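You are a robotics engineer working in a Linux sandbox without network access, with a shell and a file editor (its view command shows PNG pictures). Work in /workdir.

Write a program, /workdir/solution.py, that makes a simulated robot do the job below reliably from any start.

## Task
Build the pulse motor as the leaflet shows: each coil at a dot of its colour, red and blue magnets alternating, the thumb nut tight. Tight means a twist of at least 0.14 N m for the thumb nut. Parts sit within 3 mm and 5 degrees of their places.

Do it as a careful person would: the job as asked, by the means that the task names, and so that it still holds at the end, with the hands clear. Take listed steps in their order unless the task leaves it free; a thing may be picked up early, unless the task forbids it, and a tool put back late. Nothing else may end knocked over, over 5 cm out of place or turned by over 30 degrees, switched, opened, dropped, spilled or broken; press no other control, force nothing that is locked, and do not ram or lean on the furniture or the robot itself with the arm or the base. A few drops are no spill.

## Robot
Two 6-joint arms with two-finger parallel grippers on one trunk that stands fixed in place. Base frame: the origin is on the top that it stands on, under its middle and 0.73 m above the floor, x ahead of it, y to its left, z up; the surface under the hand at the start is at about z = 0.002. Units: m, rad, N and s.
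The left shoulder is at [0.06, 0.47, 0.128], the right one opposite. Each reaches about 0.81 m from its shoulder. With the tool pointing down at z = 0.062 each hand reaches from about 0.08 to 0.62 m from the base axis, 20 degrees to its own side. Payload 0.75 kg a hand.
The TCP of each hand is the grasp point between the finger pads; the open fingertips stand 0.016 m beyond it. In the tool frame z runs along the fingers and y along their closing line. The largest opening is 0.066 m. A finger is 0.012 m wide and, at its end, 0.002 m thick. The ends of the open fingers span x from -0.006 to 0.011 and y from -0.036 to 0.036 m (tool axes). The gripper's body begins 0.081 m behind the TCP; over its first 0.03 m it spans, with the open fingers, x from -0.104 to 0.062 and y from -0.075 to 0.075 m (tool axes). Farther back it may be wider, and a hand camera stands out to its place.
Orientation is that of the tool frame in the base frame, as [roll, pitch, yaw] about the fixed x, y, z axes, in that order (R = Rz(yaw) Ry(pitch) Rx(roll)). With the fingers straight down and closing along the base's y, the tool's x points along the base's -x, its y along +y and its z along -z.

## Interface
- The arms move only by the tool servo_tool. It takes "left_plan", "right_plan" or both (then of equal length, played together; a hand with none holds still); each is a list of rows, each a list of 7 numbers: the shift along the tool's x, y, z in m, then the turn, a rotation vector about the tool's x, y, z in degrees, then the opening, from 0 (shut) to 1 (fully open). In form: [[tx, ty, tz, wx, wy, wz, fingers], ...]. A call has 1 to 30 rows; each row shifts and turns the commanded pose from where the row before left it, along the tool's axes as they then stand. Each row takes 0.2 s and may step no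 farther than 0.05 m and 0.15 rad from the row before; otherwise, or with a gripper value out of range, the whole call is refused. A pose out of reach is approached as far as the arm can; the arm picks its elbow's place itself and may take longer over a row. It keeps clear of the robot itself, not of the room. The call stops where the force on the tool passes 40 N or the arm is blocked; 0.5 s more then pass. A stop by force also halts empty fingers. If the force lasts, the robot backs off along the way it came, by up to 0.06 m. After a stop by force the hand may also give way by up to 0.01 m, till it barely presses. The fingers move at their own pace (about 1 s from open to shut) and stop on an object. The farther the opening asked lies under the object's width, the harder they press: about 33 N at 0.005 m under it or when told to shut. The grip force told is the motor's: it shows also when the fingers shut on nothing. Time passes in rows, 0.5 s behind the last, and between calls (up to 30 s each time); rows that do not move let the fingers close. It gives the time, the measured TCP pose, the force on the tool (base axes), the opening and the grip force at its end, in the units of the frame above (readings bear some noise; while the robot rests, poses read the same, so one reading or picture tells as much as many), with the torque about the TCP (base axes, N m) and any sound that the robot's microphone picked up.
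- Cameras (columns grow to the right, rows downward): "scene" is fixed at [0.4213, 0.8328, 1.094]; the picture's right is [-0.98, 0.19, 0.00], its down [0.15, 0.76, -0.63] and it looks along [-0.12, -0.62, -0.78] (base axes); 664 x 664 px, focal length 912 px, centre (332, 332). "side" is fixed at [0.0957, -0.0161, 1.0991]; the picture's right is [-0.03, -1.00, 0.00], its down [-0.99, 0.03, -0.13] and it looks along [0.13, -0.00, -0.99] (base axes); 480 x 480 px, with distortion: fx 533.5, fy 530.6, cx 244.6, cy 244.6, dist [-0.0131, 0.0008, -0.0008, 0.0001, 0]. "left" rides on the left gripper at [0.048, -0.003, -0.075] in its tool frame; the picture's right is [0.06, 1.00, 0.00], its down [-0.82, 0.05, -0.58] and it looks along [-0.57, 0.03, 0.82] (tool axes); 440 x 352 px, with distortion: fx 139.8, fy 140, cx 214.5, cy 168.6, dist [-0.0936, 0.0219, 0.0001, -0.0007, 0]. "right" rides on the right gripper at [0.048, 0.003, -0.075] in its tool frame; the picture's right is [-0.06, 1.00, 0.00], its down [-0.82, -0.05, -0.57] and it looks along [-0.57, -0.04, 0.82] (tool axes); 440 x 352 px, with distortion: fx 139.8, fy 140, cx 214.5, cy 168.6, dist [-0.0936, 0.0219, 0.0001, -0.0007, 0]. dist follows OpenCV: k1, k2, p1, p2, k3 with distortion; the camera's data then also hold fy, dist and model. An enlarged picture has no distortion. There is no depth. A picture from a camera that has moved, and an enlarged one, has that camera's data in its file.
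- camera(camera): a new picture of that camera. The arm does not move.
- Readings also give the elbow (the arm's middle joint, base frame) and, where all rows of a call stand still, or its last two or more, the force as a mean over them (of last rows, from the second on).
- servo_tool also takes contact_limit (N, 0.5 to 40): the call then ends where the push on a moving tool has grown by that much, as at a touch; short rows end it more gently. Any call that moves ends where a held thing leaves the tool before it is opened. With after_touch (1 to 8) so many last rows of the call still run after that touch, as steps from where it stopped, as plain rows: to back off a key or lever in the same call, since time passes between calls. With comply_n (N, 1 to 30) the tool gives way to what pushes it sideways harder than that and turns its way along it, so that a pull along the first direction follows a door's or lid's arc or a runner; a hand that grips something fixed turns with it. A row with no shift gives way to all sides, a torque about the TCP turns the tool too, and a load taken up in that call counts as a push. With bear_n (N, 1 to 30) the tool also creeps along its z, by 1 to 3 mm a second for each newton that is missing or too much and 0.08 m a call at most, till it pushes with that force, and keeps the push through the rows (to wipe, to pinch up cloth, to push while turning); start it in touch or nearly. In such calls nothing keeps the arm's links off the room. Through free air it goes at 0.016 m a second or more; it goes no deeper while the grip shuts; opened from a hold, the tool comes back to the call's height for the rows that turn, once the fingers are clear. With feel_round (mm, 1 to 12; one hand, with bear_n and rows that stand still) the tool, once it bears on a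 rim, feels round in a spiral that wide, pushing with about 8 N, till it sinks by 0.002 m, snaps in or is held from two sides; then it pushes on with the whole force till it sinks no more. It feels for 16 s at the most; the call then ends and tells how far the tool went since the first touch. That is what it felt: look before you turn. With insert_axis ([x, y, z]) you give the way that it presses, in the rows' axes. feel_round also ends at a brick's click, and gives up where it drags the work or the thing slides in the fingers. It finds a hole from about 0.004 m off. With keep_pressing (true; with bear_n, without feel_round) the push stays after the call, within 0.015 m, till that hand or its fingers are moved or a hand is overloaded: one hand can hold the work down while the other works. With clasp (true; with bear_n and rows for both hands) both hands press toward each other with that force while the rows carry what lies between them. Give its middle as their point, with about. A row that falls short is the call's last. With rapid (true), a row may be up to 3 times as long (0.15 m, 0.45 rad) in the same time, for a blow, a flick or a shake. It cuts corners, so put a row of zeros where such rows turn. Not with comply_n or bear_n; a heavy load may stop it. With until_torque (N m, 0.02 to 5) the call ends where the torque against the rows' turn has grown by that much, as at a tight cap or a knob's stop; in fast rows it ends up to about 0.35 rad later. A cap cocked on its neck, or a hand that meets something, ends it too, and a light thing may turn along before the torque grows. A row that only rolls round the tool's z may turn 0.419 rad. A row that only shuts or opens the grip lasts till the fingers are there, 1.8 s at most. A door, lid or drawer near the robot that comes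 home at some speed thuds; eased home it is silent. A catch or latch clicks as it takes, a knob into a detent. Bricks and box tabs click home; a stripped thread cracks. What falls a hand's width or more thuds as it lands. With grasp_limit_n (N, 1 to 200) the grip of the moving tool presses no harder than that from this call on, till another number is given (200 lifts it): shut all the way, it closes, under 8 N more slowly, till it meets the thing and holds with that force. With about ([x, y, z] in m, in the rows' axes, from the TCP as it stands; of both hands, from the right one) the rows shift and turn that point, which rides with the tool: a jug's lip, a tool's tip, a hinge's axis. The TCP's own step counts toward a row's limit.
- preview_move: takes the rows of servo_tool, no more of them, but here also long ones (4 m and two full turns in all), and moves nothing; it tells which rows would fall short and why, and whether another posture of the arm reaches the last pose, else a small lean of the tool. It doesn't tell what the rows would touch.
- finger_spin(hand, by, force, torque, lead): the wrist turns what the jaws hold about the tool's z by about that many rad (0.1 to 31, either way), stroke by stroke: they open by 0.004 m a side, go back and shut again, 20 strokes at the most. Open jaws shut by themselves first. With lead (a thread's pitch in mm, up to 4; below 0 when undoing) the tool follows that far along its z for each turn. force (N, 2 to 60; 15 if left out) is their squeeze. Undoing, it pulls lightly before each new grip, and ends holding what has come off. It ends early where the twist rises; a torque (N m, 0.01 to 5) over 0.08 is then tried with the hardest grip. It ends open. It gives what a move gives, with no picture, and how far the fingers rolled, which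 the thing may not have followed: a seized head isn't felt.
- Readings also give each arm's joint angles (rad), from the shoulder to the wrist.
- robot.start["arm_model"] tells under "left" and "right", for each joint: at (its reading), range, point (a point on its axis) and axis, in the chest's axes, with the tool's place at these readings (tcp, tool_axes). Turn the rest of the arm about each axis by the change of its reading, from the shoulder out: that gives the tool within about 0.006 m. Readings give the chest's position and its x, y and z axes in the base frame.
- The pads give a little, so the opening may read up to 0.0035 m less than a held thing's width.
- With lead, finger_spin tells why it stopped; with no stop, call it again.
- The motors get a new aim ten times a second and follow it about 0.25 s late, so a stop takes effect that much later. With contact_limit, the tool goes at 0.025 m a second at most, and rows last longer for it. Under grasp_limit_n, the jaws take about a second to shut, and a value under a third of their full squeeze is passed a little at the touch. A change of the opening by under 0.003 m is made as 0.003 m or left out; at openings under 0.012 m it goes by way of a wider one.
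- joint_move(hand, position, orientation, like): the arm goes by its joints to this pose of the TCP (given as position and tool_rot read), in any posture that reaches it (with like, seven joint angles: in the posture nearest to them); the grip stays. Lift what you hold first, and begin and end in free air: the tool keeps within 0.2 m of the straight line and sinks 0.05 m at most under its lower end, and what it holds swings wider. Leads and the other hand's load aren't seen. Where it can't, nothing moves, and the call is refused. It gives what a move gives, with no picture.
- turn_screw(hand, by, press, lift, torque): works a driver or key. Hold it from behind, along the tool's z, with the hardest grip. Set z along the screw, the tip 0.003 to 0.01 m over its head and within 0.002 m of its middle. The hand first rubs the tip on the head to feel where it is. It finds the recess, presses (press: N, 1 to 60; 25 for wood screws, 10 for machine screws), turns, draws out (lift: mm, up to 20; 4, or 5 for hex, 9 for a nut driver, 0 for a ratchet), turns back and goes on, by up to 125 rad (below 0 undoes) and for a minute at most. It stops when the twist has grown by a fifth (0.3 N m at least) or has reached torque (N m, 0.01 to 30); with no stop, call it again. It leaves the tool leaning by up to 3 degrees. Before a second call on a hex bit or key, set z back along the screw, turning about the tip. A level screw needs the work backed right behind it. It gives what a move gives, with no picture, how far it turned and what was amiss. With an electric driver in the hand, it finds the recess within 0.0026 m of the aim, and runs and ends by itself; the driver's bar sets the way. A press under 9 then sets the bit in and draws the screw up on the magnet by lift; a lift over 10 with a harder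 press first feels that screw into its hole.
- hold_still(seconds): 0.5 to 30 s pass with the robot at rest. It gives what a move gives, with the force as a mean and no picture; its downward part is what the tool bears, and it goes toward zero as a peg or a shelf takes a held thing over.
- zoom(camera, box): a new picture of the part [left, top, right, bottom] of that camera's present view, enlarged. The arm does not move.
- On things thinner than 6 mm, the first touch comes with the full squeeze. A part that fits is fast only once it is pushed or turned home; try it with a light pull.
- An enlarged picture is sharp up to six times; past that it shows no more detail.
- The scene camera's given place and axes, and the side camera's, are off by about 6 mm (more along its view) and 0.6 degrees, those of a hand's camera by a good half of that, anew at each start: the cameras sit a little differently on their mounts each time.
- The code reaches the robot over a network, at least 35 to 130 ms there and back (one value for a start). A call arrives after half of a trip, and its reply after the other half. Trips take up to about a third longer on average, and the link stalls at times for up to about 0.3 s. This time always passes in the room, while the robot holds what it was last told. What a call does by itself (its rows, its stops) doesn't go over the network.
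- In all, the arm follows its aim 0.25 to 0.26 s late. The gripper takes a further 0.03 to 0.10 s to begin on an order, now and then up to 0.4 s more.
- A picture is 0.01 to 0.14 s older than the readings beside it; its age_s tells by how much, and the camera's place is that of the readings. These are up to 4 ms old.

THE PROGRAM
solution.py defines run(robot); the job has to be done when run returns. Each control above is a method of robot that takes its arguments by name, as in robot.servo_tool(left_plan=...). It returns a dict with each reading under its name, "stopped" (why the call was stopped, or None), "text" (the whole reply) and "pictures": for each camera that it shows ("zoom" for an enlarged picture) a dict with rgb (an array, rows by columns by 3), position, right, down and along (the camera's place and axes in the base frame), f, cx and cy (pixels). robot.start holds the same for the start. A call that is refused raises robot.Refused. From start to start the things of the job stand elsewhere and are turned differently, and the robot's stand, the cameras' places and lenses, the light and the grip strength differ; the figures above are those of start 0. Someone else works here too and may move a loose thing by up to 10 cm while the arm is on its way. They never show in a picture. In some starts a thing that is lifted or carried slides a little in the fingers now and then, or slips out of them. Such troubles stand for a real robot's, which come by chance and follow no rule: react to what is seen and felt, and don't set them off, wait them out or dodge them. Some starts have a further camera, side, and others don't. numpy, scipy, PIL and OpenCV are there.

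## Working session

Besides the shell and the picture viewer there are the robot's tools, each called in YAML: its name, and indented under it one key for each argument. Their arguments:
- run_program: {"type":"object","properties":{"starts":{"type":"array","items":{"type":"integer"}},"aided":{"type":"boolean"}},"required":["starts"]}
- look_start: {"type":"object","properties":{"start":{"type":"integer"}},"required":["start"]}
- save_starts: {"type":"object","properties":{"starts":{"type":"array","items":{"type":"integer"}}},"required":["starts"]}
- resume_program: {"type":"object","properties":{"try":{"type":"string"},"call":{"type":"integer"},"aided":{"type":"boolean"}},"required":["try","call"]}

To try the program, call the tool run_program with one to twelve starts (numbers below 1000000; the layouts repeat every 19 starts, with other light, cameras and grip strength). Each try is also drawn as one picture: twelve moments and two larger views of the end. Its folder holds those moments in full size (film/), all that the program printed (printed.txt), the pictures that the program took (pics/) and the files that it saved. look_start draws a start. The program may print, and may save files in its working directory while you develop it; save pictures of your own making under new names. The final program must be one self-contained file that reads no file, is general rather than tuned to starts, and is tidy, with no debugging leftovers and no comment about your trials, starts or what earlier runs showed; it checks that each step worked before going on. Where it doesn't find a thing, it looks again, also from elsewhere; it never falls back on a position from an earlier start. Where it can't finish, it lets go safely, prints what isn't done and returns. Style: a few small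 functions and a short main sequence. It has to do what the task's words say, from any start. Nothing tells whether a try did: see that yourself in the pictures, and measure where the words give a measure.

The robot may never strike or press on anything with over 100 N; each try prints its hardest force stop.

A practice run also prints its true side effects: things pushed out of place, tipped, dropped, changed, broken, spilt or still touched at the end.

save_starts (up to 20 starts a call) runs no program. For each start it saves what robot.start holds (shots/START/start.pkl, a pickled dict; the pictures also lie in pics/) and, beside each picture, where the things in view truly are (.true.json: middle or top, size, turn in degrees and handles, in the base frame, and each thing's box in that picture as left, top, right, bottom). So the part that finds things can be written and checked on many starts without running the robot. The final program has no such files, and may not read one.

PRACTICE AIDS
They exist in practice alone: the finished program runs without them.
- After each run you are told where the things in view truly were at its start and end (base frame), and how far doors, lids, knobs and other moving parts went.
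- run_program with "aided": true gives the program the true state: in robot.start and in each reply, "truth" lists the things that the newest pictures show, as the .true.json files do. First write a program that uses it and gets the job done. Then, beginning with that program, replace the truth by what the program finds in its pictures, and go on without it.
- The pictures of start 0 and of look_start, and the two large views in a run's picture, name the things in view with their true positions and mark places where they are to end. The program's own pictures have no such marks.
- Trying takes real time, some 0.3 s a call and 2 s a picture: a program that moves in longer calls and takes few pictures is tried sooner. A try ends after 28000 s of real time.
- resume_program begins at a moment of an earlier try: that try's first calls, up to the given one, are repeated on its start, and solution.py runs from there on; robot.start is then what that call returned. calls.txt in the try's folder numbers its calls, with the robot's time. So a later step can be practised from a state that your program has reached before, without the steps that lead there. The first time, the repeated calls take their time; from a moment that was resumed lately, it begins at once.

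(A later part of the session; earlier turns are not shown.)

View /workdir/v/m_scene0.png

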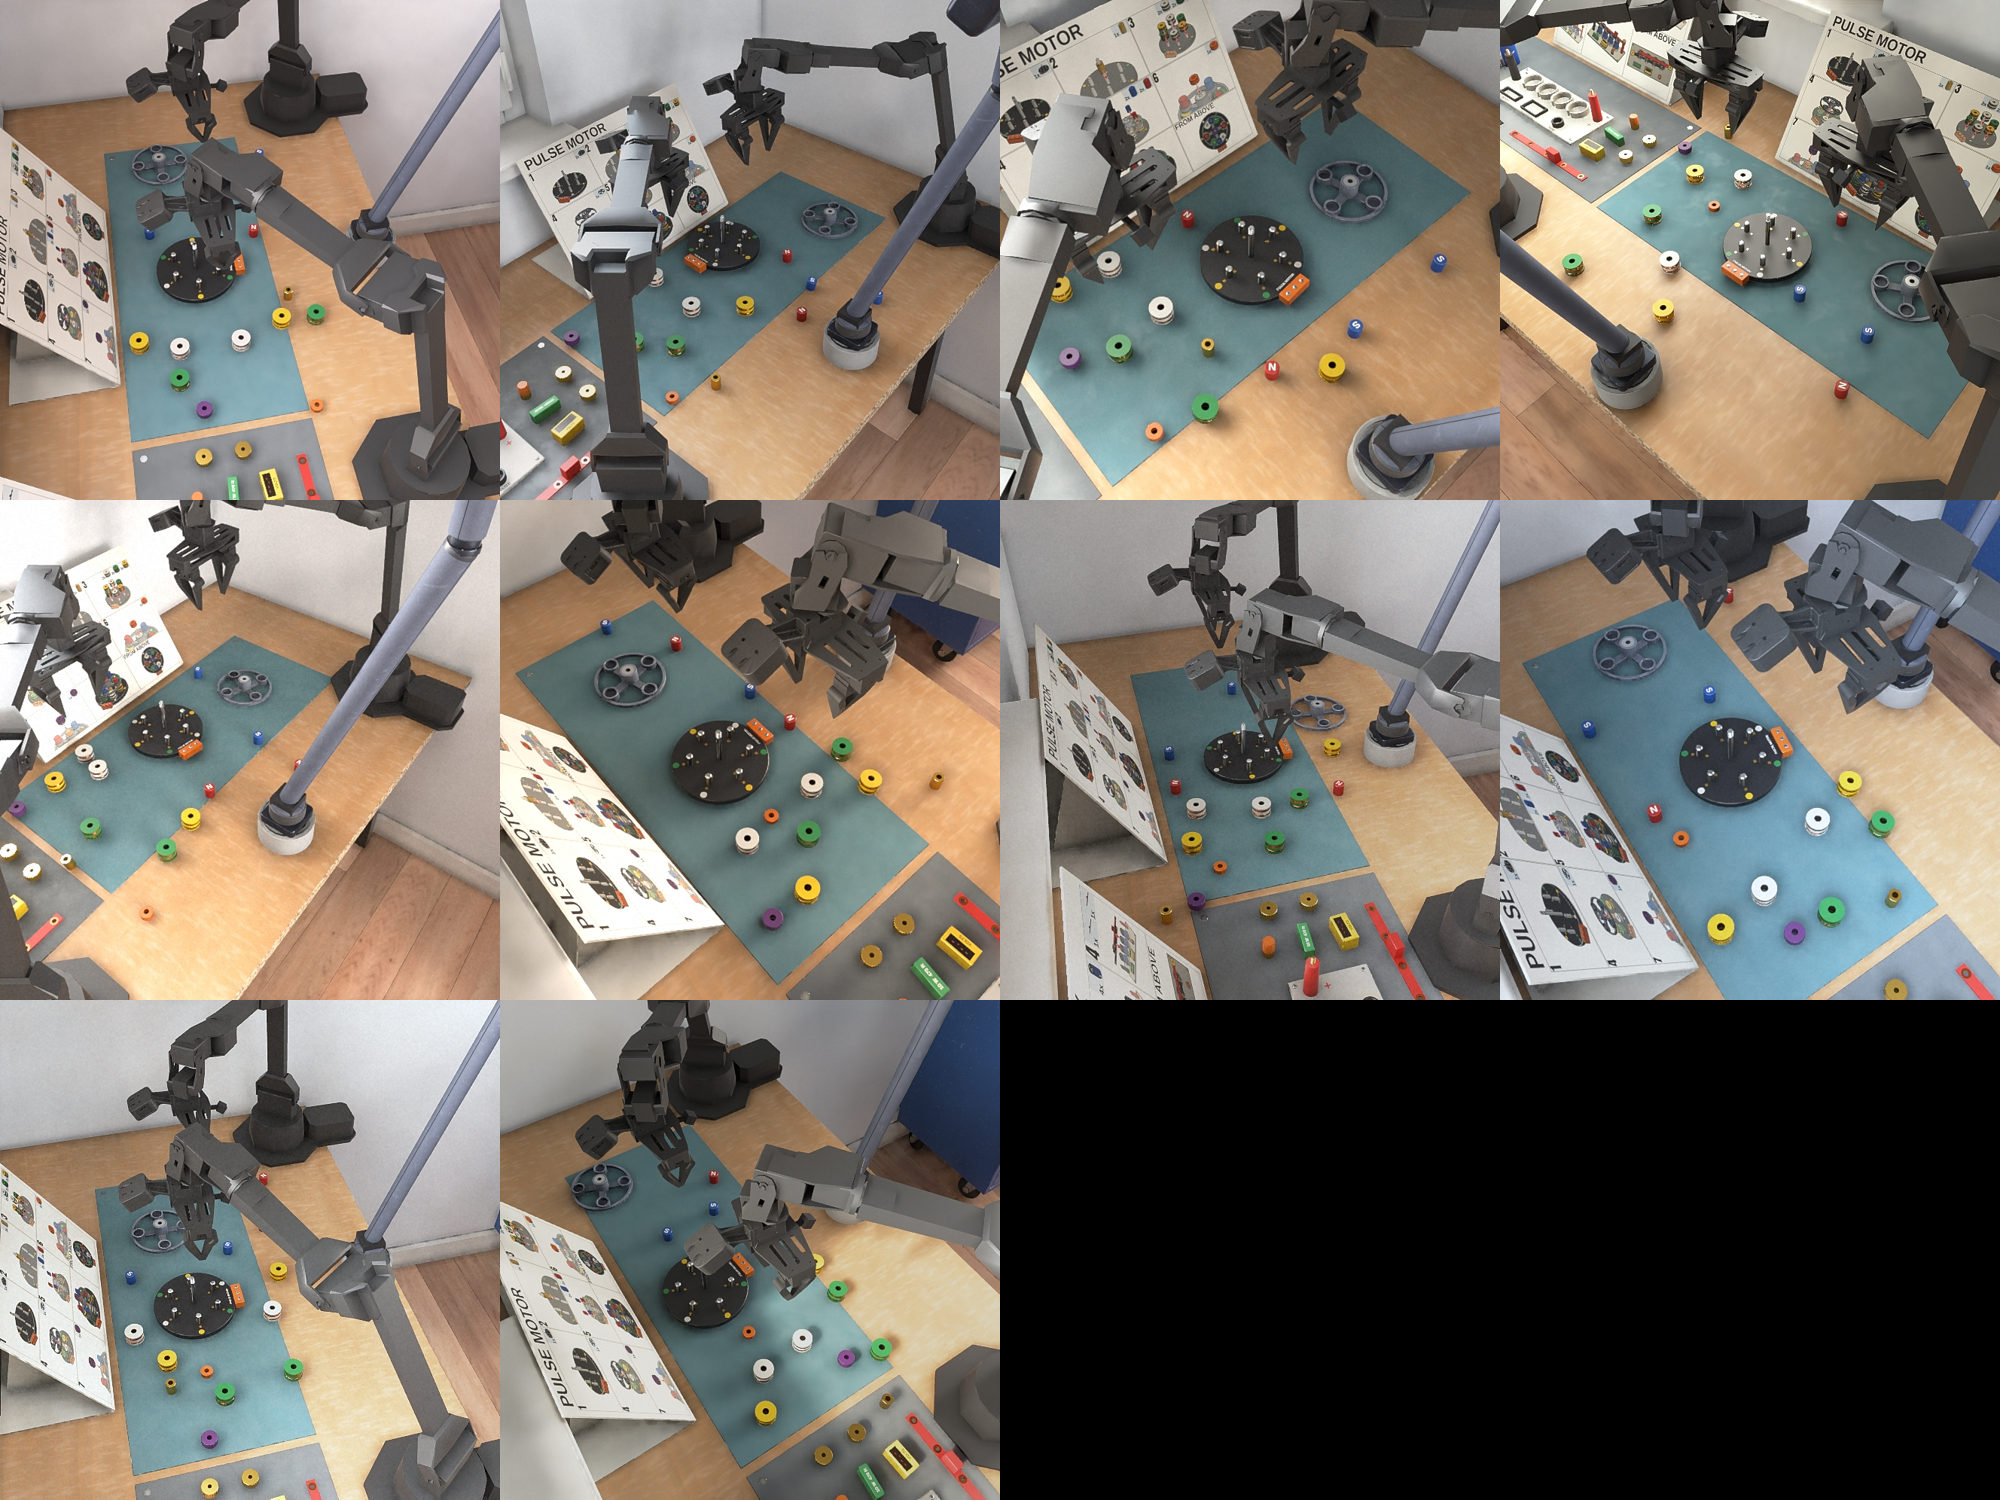

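View /workdir/v/m_side0.png

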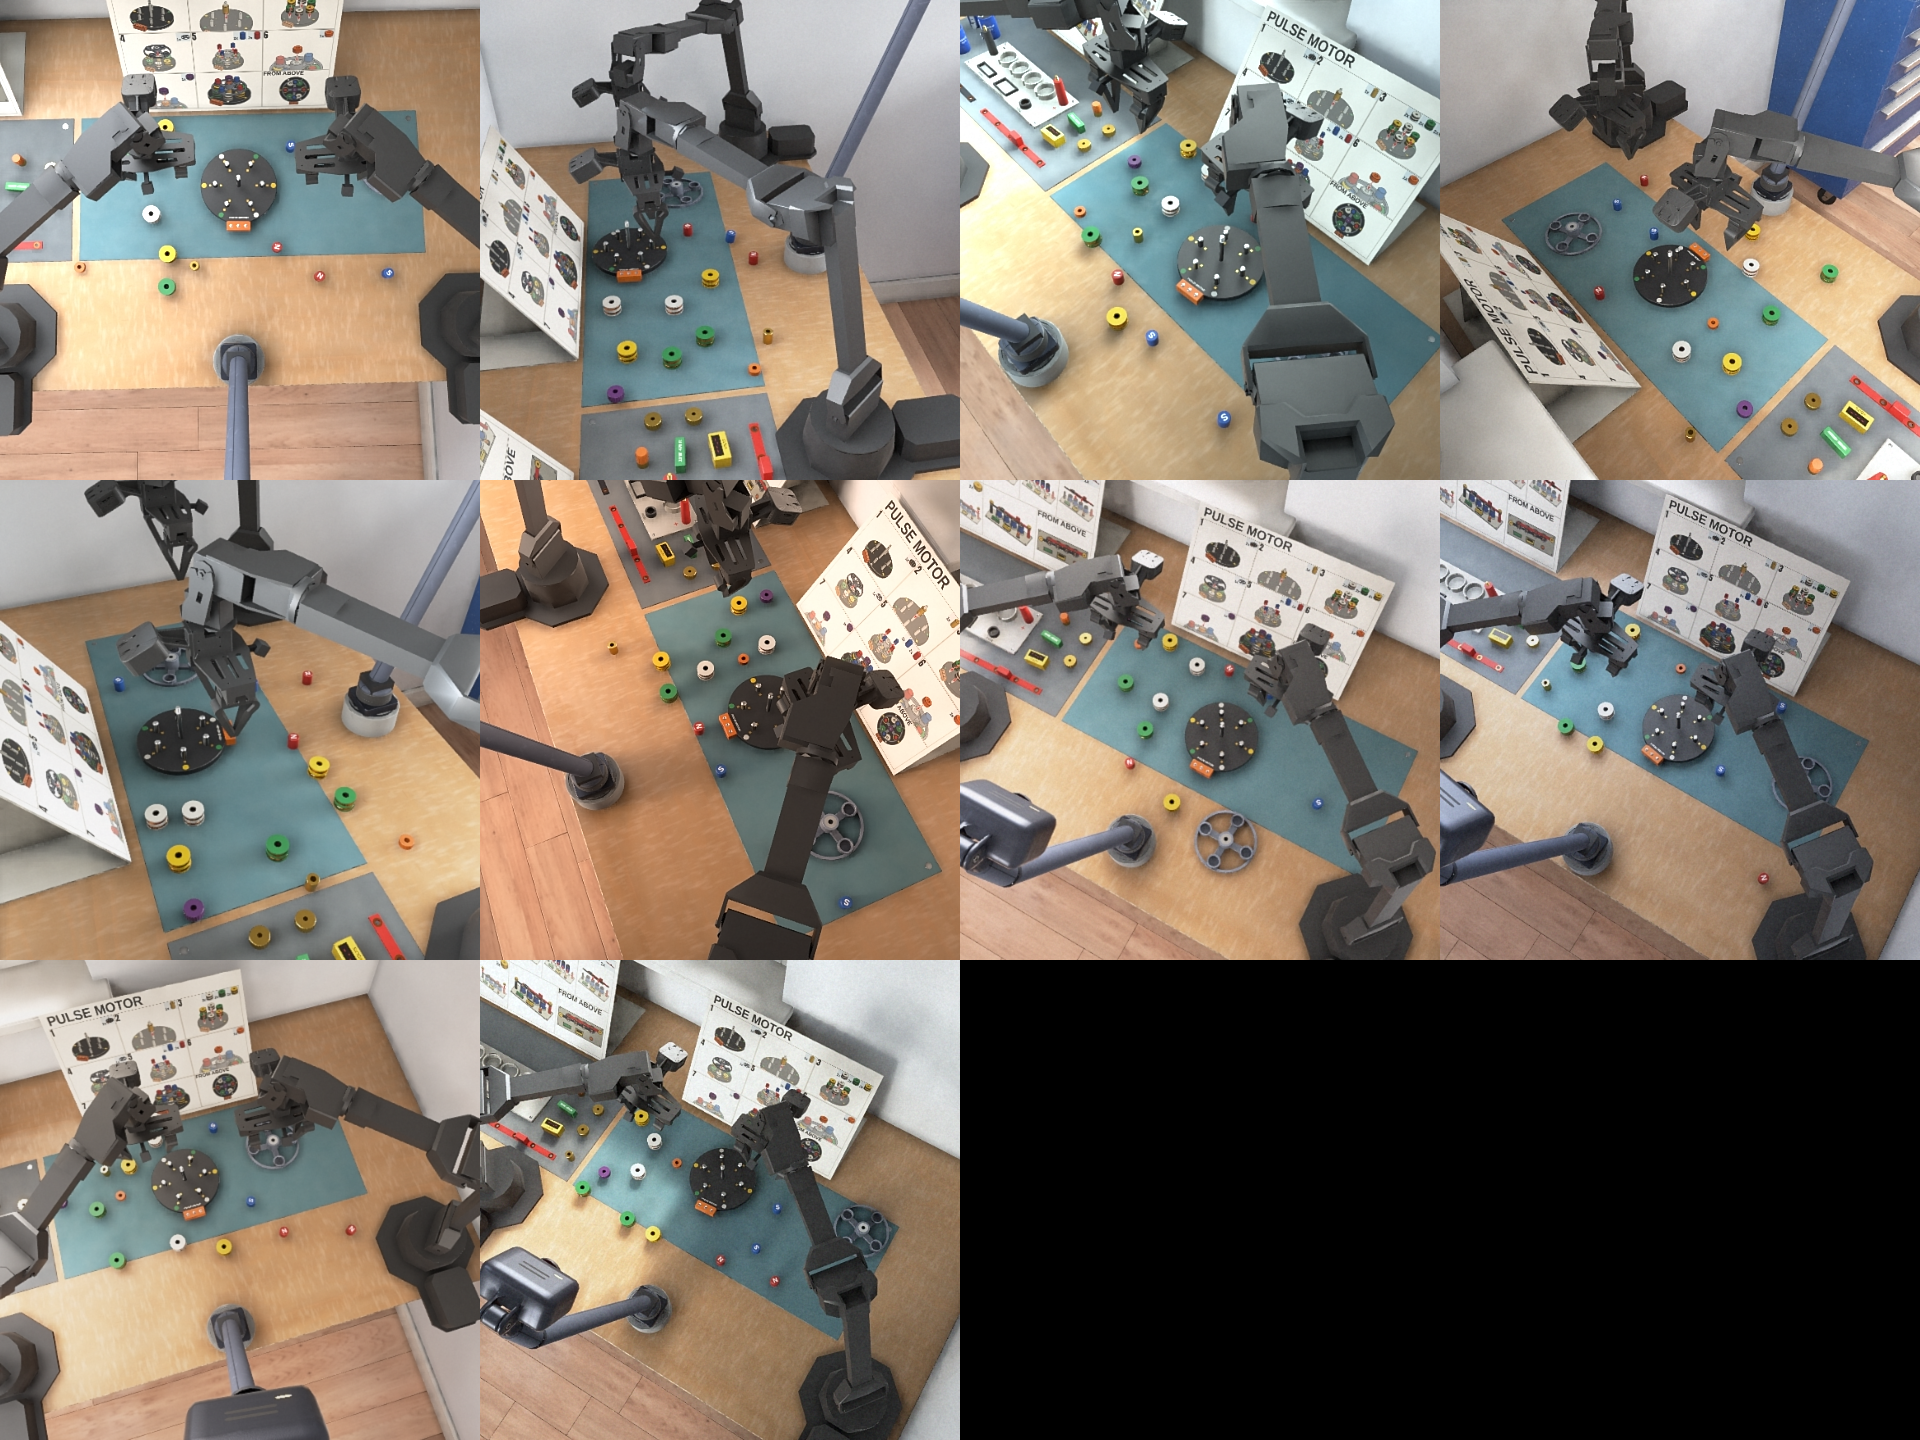

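View /workdir/v/m_side1.png

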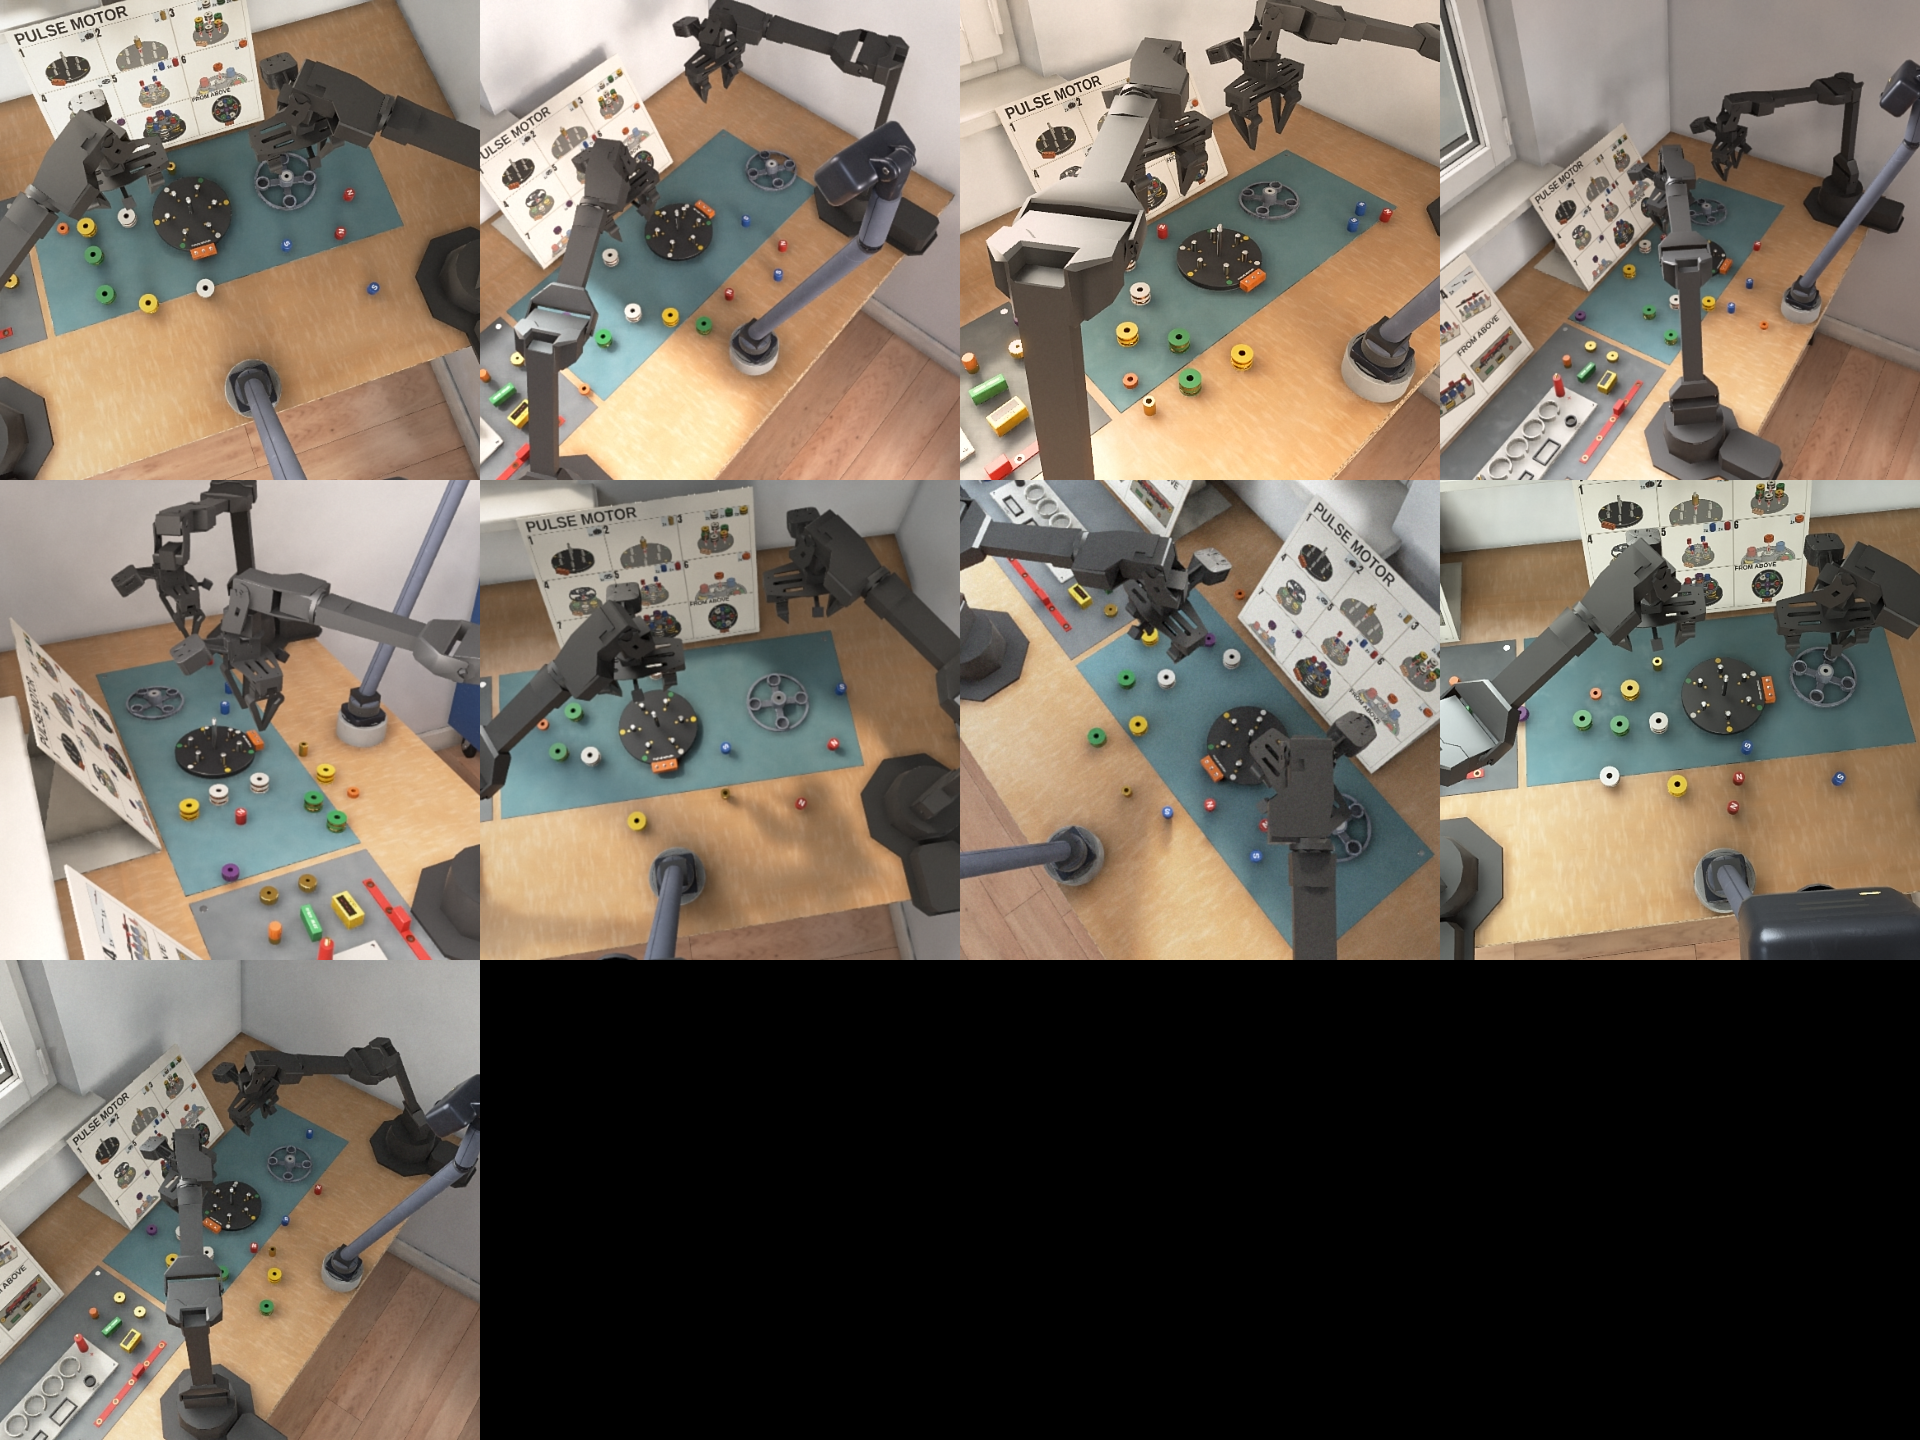

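```bash
cd /workdir; cat > lay.py <<'E'
import pickle,json,glob,sys
def things(s):
    seen={}
    for f in glob.glob(f'shots/{s}/pics/*.true.json'):
        for t in json.load(open(f))['things']:
            seen[(t['name'],tuple(t['centre']))]=t
    return [seen[k] for k in sorted(seen)]
if __name__=='__main__':
  for s in range(19):
    print(s,' '.join(''.join(w[0] for w in t['name'].split())+'(%d,%d%s)'%(t['centre'][0]*1000,t['centre'][1]*1000,(' T%d'%t['tilt'] if t['tilt'] else '')+(' Y%d'%t['yaw'] if 'base' in t['name'] else '')) for t in things(s)))
E
python3 lay.py
cat > solution.py <<'E'
import numpy as np
from PIL import Image
def proj(p, X):
    d=np.array(X)-p['position']
    return p['cx']+p['f']*(d@p['right'])/(d@p['along']), p['cy']+p['f']*(d@p['down'])/(d@p['along'])
def run(robot):
    print(robot.start['truth'])
    # hands aside
    r=robot.servo_tool(left_plan=[[0.003,0.02,-0.002,0,0,0,1]]*12,right_plan=[[0.003,-0.02,-0.002,0,0,0,1]]*12)
    print({k:v for k,v in r.items() if k not in('pictures','truth')}, r['pictures'].keys())
    p=robot.start['pictures']['side']
    robot.zoom(camera='side',box=[40,0,290,200])
    robot.zoom(camera='side',box=[45,20,165,120])
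    robot.zoom(camera='side',box=[165,20,285,120])
    robot.zoom(camera='side',box=[55,80,175,180])
    robot.zoom(camera='side',box=[165,70,285,170])
    for cam in ('side','scene'):
      p=robot.start['pictures'][cam]
      done=set()
      for t in robot.start['truth']['things'] if isinstance(robot.start['truth'],dict) else robot.start['truth']:
        if t['name'] in done or t['name'] in('leaflet','terminal nut'): continue
        done.add(t['name'])
        u,v=proj(p,t['centre']); h=max(t['size'])*p['f']/np.linalg.norm(p['position']-t['centre'])*0.6+12
        try:
            z=robot.zoom(camera=cam,box=[int(u-h),int(v-h),int(u+h),int(v+h)])
            q=z['pictures']['zoom']; print(cam,t['name'],h,q['rgb'].shape,{a:b for a,b in q.items() if a!='rgb'},z['t'])
            Image.fromarray(q['rgb']).save(f"z_{cam}_{t['name'].replace(' ','_')}.png")
        except robot.Refused as e: print(e)
E
```

```text
0 bmp(165,-306) bmp(437,-118) bs(190,86) gsc(149,143) gsc(420,232) mr(392,-324) rmp(163,-167) rmp(224,-82) sb(347,-7 Y-91) tn(335,380) tc(194,322) tn(386,296) wsc(299,173) wsc(411,169) ysc(215,140) ysc(482,143)
1 bmp(29,-141) bmp(152,-88 T10) bs(132,222) gsc(245,206) gsc(309,250) l(569,10) mr(251,-296) rmp(116,-7) rmp(242,-126) sb(372,-61 Y178) tc(170,292) tn(408,316) wsc(293,114) wsc(411,99) ysc(214,46) ysc(386,224)
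2 bmp(150,-282) bmp(157,-106) bs(270,70) gsc(205,127 T7) gsc(350,162) mr(342,-287) rmp(187,25) rmp(465,-48) sb(336,-76 Y-84) tn(335,330) tc(226,195) tn(383,221) wsc(361,82) wsc(476,93) ysc(137,-38) ysc(489,173)
3 bmp(285,-102) bmp(290,-232) bs(530,275) gsc(83,234) gsc(255,217) mr(415,-234) rmp(186,-256) rmp(473,-56) sb(326,6 Y-90) tn(335,380) tc(349,150) tn(432,308) wsc(195,110 T4) wsc(438,154) ysc(116,44) ysc(387,235)
4 bmp(175,-153) bmp(423,-247) bs(252,282 T8) gsc(137,163) gsc(275,212) mr(307,-279) rmp(63,-139) rmp(163,17) sb(341,-55 Y-99) tn(350,330) tc(85,265) tn(419,264) wsc(374,108) wsc(430,95) ysc(148,88 T5) ysc(417,180)
5 bmp(223,-69) bmp(328,-371) bs(120,264) gsc(189,122) gsc(339,198) mr(365,-237) rmp(217,27) rmp(253,-248) sb(347,10 Y-90) tn(335,380) tc(359,138) tn(465,259) wsc(276,141) wsc(415,148) ysc(201,196 T5) ysc(401,260)
6 bmp(252,-298) bmp(429,-100) bs(503,296) gsc(223,97) gsc(299,192) mr(94,-167 T1) rmp(142,88) rmp(436,5) sb(281,-53 Y-92) tn(285,330) tc(400,219) tn(453,283) wsc(296,102) wsc(410,73) ysc(110,-32) ysc(435,157)
7 bmp(284,-146) bmp(481,-189) bs(259,287) gsc(199,192 T5) gsc(340,256) l(619,10) mr(348,-309) rmp(131,-331) rmp(465,0) sb(316,-18 Y-100) tc(452,53) tn(397,253) wsc(275,138) wsc(398,183) ysc(197,114 T4) ysc(474,196)
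8 bmp(261,-121) bmp(467,-88) bs(429,184) gsc(212,201) gsc(341,220) l(625,-10) mr(388,-213) rmp(132,-318) rmp(171,-172) sb(347,10 Y-90) tc(362,164) tn(384,298) wsc(213,62) wsc(477,54) ysc(175,-33) ysc(427,128)
9 bmp(243,-132) bmp(352,-126) bs(212,366) gsc(151,158 T5) gsc(160,291) l(581,13) mr(409,-318) rmp(178,-78) rmp(200,-206) sb(345,22 Y-86) tc(332,138) tn(221,272) wsc(263,204) wsc(351,214) ysc(151,87 T5) ysc(388,277)
10 bmp(105,-278) bmp(238,-149) bs(468,21) gsc(252,212) gsc(335,215) l(619,10) mr(372,-195) rmp(229,-258) rmp(300,-305) sb(354,8 Y-91) tc(412,263) tn(489,223) wsc(205,27 T6) wsc(392,134) ysc(210,138) ysc(397,215)
11 bmp(75,-176) bmp(223,-241) bs(399,181) gsc(116,25) gsc(252,183) l(579,-59) mr(279,-408) rmp(115,-243) rmp(125,-68) sb(322,-126 Y-3) tc(202,284) tn(346,206) wsc(249,101) wsc(388,35) ysc(182,56) ysc(432,114)
12 bmp(228,-257) bmp(248,-311) bs(183,291) gsc(174,221) gsc(242,185) l(622,4) mr(402,-203) rmp(201,-332 T9) rmp(468,34) sb(333,3 Y-89) tc(238,284) tn(452,345) wsc(365,167) wsc(449,136) ysc(154,133) ysc(308,237)
13 bmp(153,-12) bmp(157,92) bs(229,164) gsc(243,257) gsc(335,212) l(619,10) mr(406,-237) rmp(199,-161 T8) rmp(448,-55) sb(316,-34 Y-86) tc(59,100) tn(483,310) wsc(293,146) wsc(481,-1) ysc(215,109) ysc(464,109)
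14 bmp(198,-248) bmp(235,-174) bs(142,20) gsc(178,226) gsc(193,166) mr(367,-263) rmp(197,-389) rmp(326,154) sb(298,-40 Y-90) tn(285,330) tc(110,163) tn(388,266) wsc(262,83) wsc(342,86) ysc(136,103) ysc(404,104)
15 bmp(230,-123) bmp(320,-376) bs(139,-108) gsc(270,203) gsc(351,169) l(575,-23) mr(314,-244) rmp(99,-248) rmp(206,-335) sb(288,4 Y-87) tc(336,234) tn(362,290) wsc(253,142) wsc(421,-4) ysc(112,64) ysc(424,112)
16 bmp(177,-37) bmp(255,-196) bs(141,40) gsc(156,163) gsc(271,229) mr(406,-242) rmp(246,-74) rmp(303,-163) sb(369,-24 Y-93) tn(335,380) tc(578,251) tn(455,201) wsc(334,181) wsc(465,138) ysc(233,134) ysc(364,281)
17 bmp(153,-229) bmp(230,-76) bs(418,67) gsc(300,149) gsc(319,216) l(625,-31) mr(359,-245) rmp(123,-34) rmp(174,-52) sb(340,-56 Y0) tc(373,190) tn(346,329 T10) wsc(205,174 T6) wsc(298,78) ysc(174,58) ysc(370,124)
18 bmp(199,-45 T8) bmp(311,-337) bs(174,53) gsc(97,190) gsc(240,180) l(615,4) mr(300,-216) rmp(185,-183) rmp(218,72) sb(344,4 Y178) tc(477,-50) tn(466,183) wsc(305,157) wsc(396,143) ysc(131,107) ysc(361,224)
```

run_program:
  starts: [15]
  aided: true

```text
start 15: the program crashed; ended at 4 s after 7 calls; force stops 0; side effects: none; picture: runs/002_start15/film.png
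truly, at the start (base frame, m): stator base middle [0.288, 0.004, 0.047], turned -87.0 degrees; yellow stator coil middle [0.112, 0.064, 0.011], turned -78.0 degrees; green stator coil middle [0.351, 0.169, 0.013], turned -19.0 degrees; white stator coil middle [0.421, -0.004, 0.013], turned -43.0 degrees; yellow stator coil middle [0.424, 0.112, 0.013], turned -88.0 degrees; green stator coil middle [0.27, 0.203, 0.013], turned -162.0 degrees; white stator coil middle [0.253, 0.142, 0.013], turned 157.0 degrees; brass spacer middle [0.139, -0.108, 0.013], turned -41.0 degrees; magnet rotor middle [0.314, -0.244, 0.016], turned 0.0 degrees; red magnet plug middle [0.206, -0.335, 0.014], turned -59.0 degrees; blue magnet plug middle [0.23, -0.123, 0.014], turned 25.0 degrees; red magnet plug middle [0.099, -0.248, 0.012], turned 55.0 degrees; blue magnet plug middle [0.32, -0.376, 0.014], turned -104.0 degrees; thrust collar middle [0.336, 0.234, 0.007], turned 98.0 degrees; thumb nut middle [0.362, 0.29, 0.011], turned 11.0 degrees; leaflet middle [0.575, -0.023, 0.133], turned -89.0 degrees
truly, at the end (base frame, m): stator base middle [0.288, 0.004, 0.047], turned -87.0 degrees; yellow stator coil middle [0.112, 0.064, 0.011], turned -78.0 degrees; green stator coil middle [0.351, 0.169, 0.013], turned -19.0 degrees; white stator coil middle [0.421, -0.004, 0.013], turned -43.0 degrees; yellow stator coil middle [0.424, 0.112, 0.013], turned -88.0 degrees; green stator coil middle [0.27, 0.203, 0.013], turned -162.0 degrees; white stator coil middle [0.253, 0.142, 0.013], turned 157.0 degrees; brass spacer middle [0.139, -0.108, 0.013], turned -41.0 degrees; magnet rotor middle [0.314, -0.244, 0.016], turned 0.0 degrees; red magnet plug middle [0.206, -0.335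, 0.014], turned -59.0 degrees; blue magnet plug middle [0.23, -0.123, 0.014], turned 25.0 degrees; red magnet plug middle [0.099, -0.248, 0.012], turned 55.0 degrees; blue magnet plug middle [0.32, -0.376, 0.014], turned -104.0 degrees; thrust collar middle [0.336, 0.234, 0.007], turned 98.0 degrees; thumb nut middle [0.362, 0.29, 0.011], turned 11.0 degrees; terminal nut middle [0.285, 0.38, 0.011], turned -90.0 degrees
0, 'foot_top_z': [0.002, 0.02]}, {'name': 'leaflet', 'centre': [0.575, -0.023, 0.133], 'size': [0.42, 0.193, 0.265], 'yaw': -89.0, 'tilt': 0, 'foot_top_z': [0.0, 0.265]}]
{'stopped': None, 'text': "t: 3.0\nleft_position: [0.2551, 0.2473, 0.2662]\nleft_tool_rot: [3.133, -0.012, 3.135]\nleft_wrist_force: [1.7, -4.1, 1.6]\nleft_moment: [-0.07, -0.02, 0.05]\nleft_finger_gap: 0.0661\nleft_grasp_force: 0.0\nleft_joint angles: [0.85, -0.194, 0.0, 1.656, 0.003, 1.693, 0.843]\nleft_elbow: [0.061, 0.4691, 0.4343]\nright_position: [0.3447, -0.522, 0.2625]\nright_tool_rot: [3.136, -0.028, 3.141]\nright_wrist_force: [1.2, 0.4, -0.5]\nright_moment: [-0.05, -0.08, -0.1]\nright_finger_gap: 0.0661\nright_grasp_force: 0.1\nright_joint angles: [-0.182, -0.208, 0.0, 1.684, 0.0, 1.695, -0.182]\nright_elbow: [0.057, -0.469, 0.434]\nleft joints allow a turn about the tool's z of: [3.84, -2.094]\nright joints allow a turn about the tool's z of: [3.142, -2.793]\nchest position: [-0.0, 0.0001, 0.128]\nchest axes: [[1.0, 0.0, 0.0], [0.0, 1.0, 0.0], [0.0, 0.0, 1.0]]", 't': 3.0, 'left_position': [0.2551, 0.2473, 0.2662], 'left_tool_rot': [3.133, -0.012, 3.135], 'left_wrist_force': [1.7, -4.1, 1.6], 'left_moment': [-0.07, -0.02, 0.05], 'left_finger_gap': 0.0661, 'left_grasp_force': 0.0, 'left_joint angles': [0.85, -0.194, 0.0, 1.656, 0.003, 1.693, 0.843], 'left_elbow': [0.061, 0.4691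, 0.4343], 'right_position': [0.3447, -0.522, 0.2625], 'right_tool_rot': [3.136, -0.028, 3.141], 'right_wrist_force': [1.2, 0.4, -0.5], 'right_moment': [-0.05, -0.08, -0.1], 'right_finger_gap': 0.0661, 'right_grasp_force': 0.1, 'right_joint angles': [-0.182, -0.208, 0.0, 1.684, 0.0, 1.695, -0.182], 'right_elbow': [0.057, -0.469, 0.434], "left joints allow a turn about the tool's z of": [3.84, -2.094], "right joints allow a turn about the tool's z of": [3.142, -2.793], 'chest position': [-0.0, 0.0001, 0.128], 'chest axes': [[1.0, 0.0, 0.0], [0.0, 1.0, 0.0], [0.0, 0.0, 1.0]]} dict_keys([])
Traceback (most recent call last):
  File "solution.py", line 26, in run
    q=z['pictures']['zoom']; print(cam,t['name'],h,q['rgb'].shape,{a:b for a,b in q.items() if a!='rgb'},z['t'])
                                                                                                         ~^^^^^
KeyError: 't'
```

```bash
cd /workdir; ls -R runs/002_start15; cat runs/002_start15/calls.txt; head -c 1500 runs/002_start15/printed.txt; python3 -c "
from PIL import Image
import glob
for f in sorted(glob.glob('runs/002_start15/pics/*.png')): print(f,Image.open(f).size)"
```

```text
runs/002_start15:
calls.txt
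film
film.png
pics
printed.txt
solution.py

runs/002_start15/film:
00_0s.png
01_0s.png
02_0s.png
03_0s.png
04_0s.png
05_0s.png
06_4s.png
07_4s.png
08_4s.png
09_4s.png
10_4s.png
11_4s.png

runs/002_start15/pics:
000_left.json
000_left.png
000_right.json
000_right.png
000_scene.json
000_scene.png
000_side.json
000_side.png
002_zoom.json
002_zoom.png
003_zoom.json
003_zoom.png
004_zoom.json
004_zoom.png
005_zoom.json
005_zoom.png
006_zoom.json
006_zoom.png
007_zoom.json
007_zoom.png
1 3.0 s servo_tool
2 3.1 s zoom
3 3.2 s zoom
4 3.3 s zoom
5 3.4 s zoom
6 3.5 s zoom
7 3.5 s zoom
[{'name': 'stator base', 'centre': [0.288, 0.004, 0.047], 'size': [0.158, 0.173, 0.089], 'yaw': -87.0, 'tilt': 0, 'foot_top_z': [0.002, 0.091]}, {'name': 'yellow stator coil', 'centre': [0.112, 0.064, 0.011], 'size': [0.034, 0.034, 0.022], 'yaw': -78.0, 'tilt': 0, 'foot_top_z': [0.0, 0.022]}, {'name': 'green stator coil', 'centre': [0.351, 0.169, 0.013], 'size': [0.034, 0.034, 0.022], 'yaw': -19.0, 'tilt': 0, 'foot_top_z': [0.002, 0.024]}, {'name': 'white stator coil', 'centre': [0.421, -0.004, 0.013], 'size': [0.034, 0.034, 0.022], 'yaw': -43.0, 'tilt': 0, 'foot_top_z': [0.002, 0.024]}, {'name': 'yellow stator coil', 'centre': [0.424, 0.112, 0.013], 'size': [0.034, 0.034, 0.022], 'yaw': -88.0, 'tilt': 0, 'foot_top_z': [0.002, 0.024]}, {'name': 'green stator coil', 'centre': [0.27, 0.203, 0.013], 'size': [0.034, 0.034, 0.022], 'yaw': -162.0, 'tilt': 0, 'foot_top_z': [0.002, 0.024]}, {'name': 'white stator coil', 'centre': [0.253, 0.142, 0.013], 'size': [0.034, 0.034, 0.022], 'yaw': 157.0, 'tilt': 0, 'foot_top_z': [0.002, 0.024]}, {'name': 'brass spacer', 'centre': [0.139, -0.108, 0.013], 'size': [0.018, 0.018, 0.026], 'yaw': -41.0, 'tilt': 0, 'foot_top_z': [0.0, 0.026]}, {'name': 'magnet rotor', 'centre':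 [0.314, -0.244, 0.016], 'size': [0.128, 0.128, 0.028], 'yaw': 0.0, 'tilt': 0, 'foot_top_z': [0.002, 0.03]}, {'name': 'red magnet plug', 'centre': [0.206, -0.335, 0.014], 'size': [0.02, 0.02, 0.024], 'yaw': -59.0, 'tilt': 0, 'foot_top_z': [0.002, 0.026]}, {'name': 'blue magneruns/002_start15/pics/000_left.png (440, 352)
runs/002_start15/pics/000_right.png (440, 352)
runs/002_start15/pics/000_scene.png (664, 664)
runs/002_start15/pics/000_side.png (480, 480)
runs/002_start15/pics/002_zoom.png (480, 480)
runs/002_start15/pics/003_zoom.png (480, 480)
runs/002_start15/pics/004_zoom.png (480, 480)
runs/002_start15/pics/005_zoom.png (480, 480)
runs/002_start15/pics/006_zoom.png (480, 480)
runs/002_start15/pics/007_zoom.png (480, 480)
```

View /workdir/runs/002_start15/film.png

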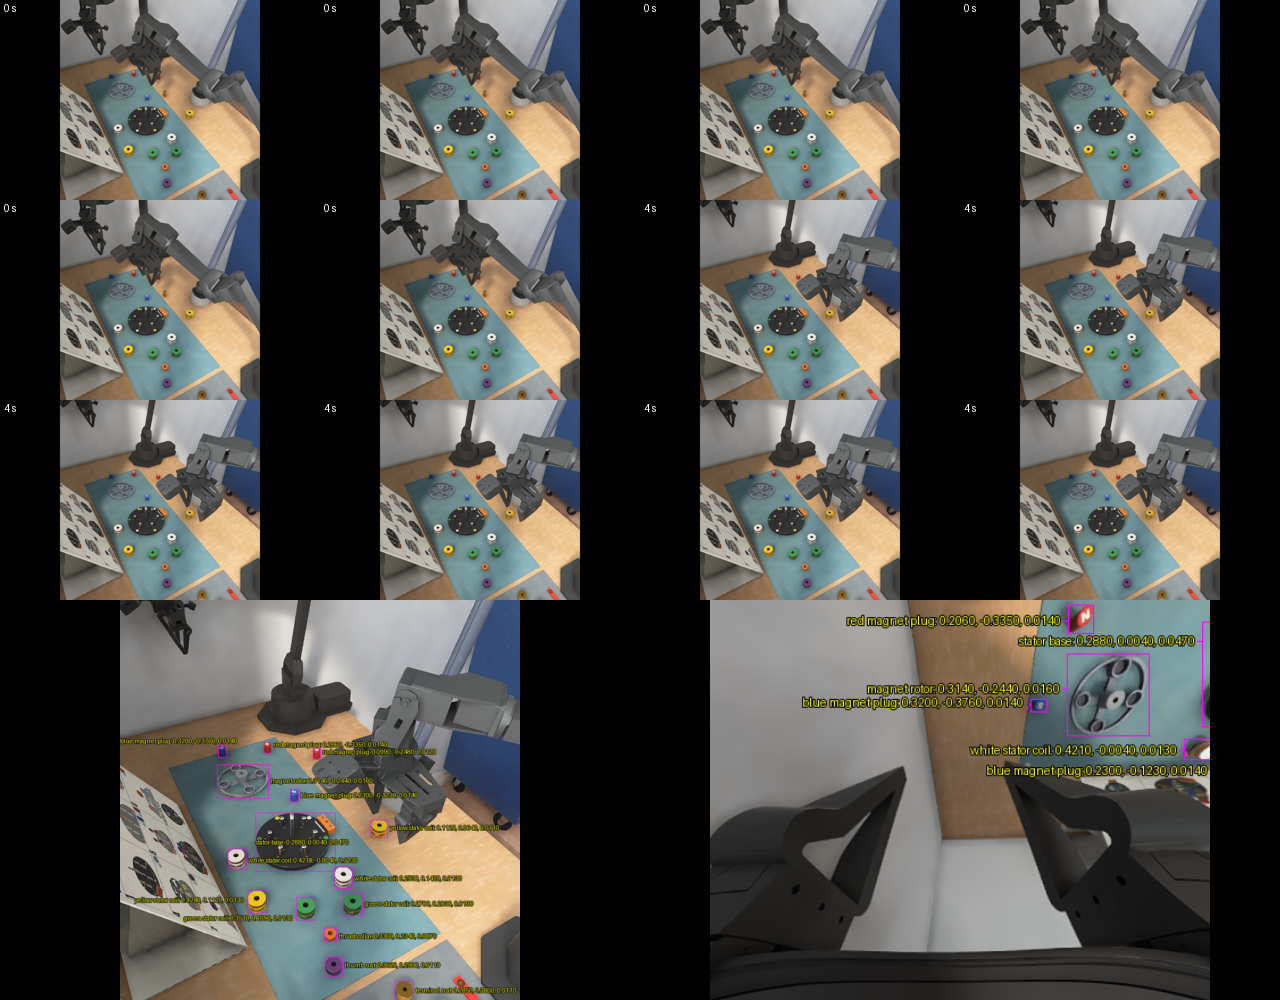

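```bash
cd /workdir; cat > mont.py <<'E'
import sys
from PIL import Image, ImageDraw
def mont(files,out,cols=3,w=480,label=True):
    rows=(len(files)+cols-1)//cols
    ims=[Image.open(f).convert('RGB') if isinstance(f,str) else f for f in files]
    h=int(w*ims[0].size[1]/ims[0].size[0])
    im=Image.new('RGB',(w*cols,h*rows))
    for i,a in enumerate(ims):
        s=min(w/a.size[0],h/a.size[1])
        a=a.resize((int(a.size[0]*s),int(a.size[1]*s)),Image.LANCZOS)
        if label and isinstance(files[i],str): ImageDraw.Draw(a).text((3,3),files[i].split('/')[-1],fill=(255,255,0))
        im.paste(a,((i%cols)*w,(i//cols)*h))
    im.save(out)
if __name__=='__main__':
    mont(sys.argv[4:],sys.argv[1],int(sys.argv[2]),int(sys.argv[3]))
E
python3 mont.py v/a.png 3 640 runs/002_start15/pics/00[2-7]_zoom.png; cat runs/002_start15/pics/00[27]_zoom.json
```

```text
{"position": [-0.0624, -0.0713, 1.0041], "right": [-0.1521, -0.9884, 0.0], "down": [-0.9344, 0.1438, -0.3259], "along": [0.3221, -0.0496, -0.9454], "f": 1000.7, "cx": 392.9, "cy": 473.6, "age_s": 0.039}{"position": [-0.0624, -0.0713, 1.0041], "right": [-0.1521, -0.9884, 0.0], "down": [-0.9344, 0.1438, -0.3259], "along": [0.3221, -0.0496, -0.9454], "f": 1919.4, "cx": 484.5, "cy": 249.4, "age_s": 0.033}
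```

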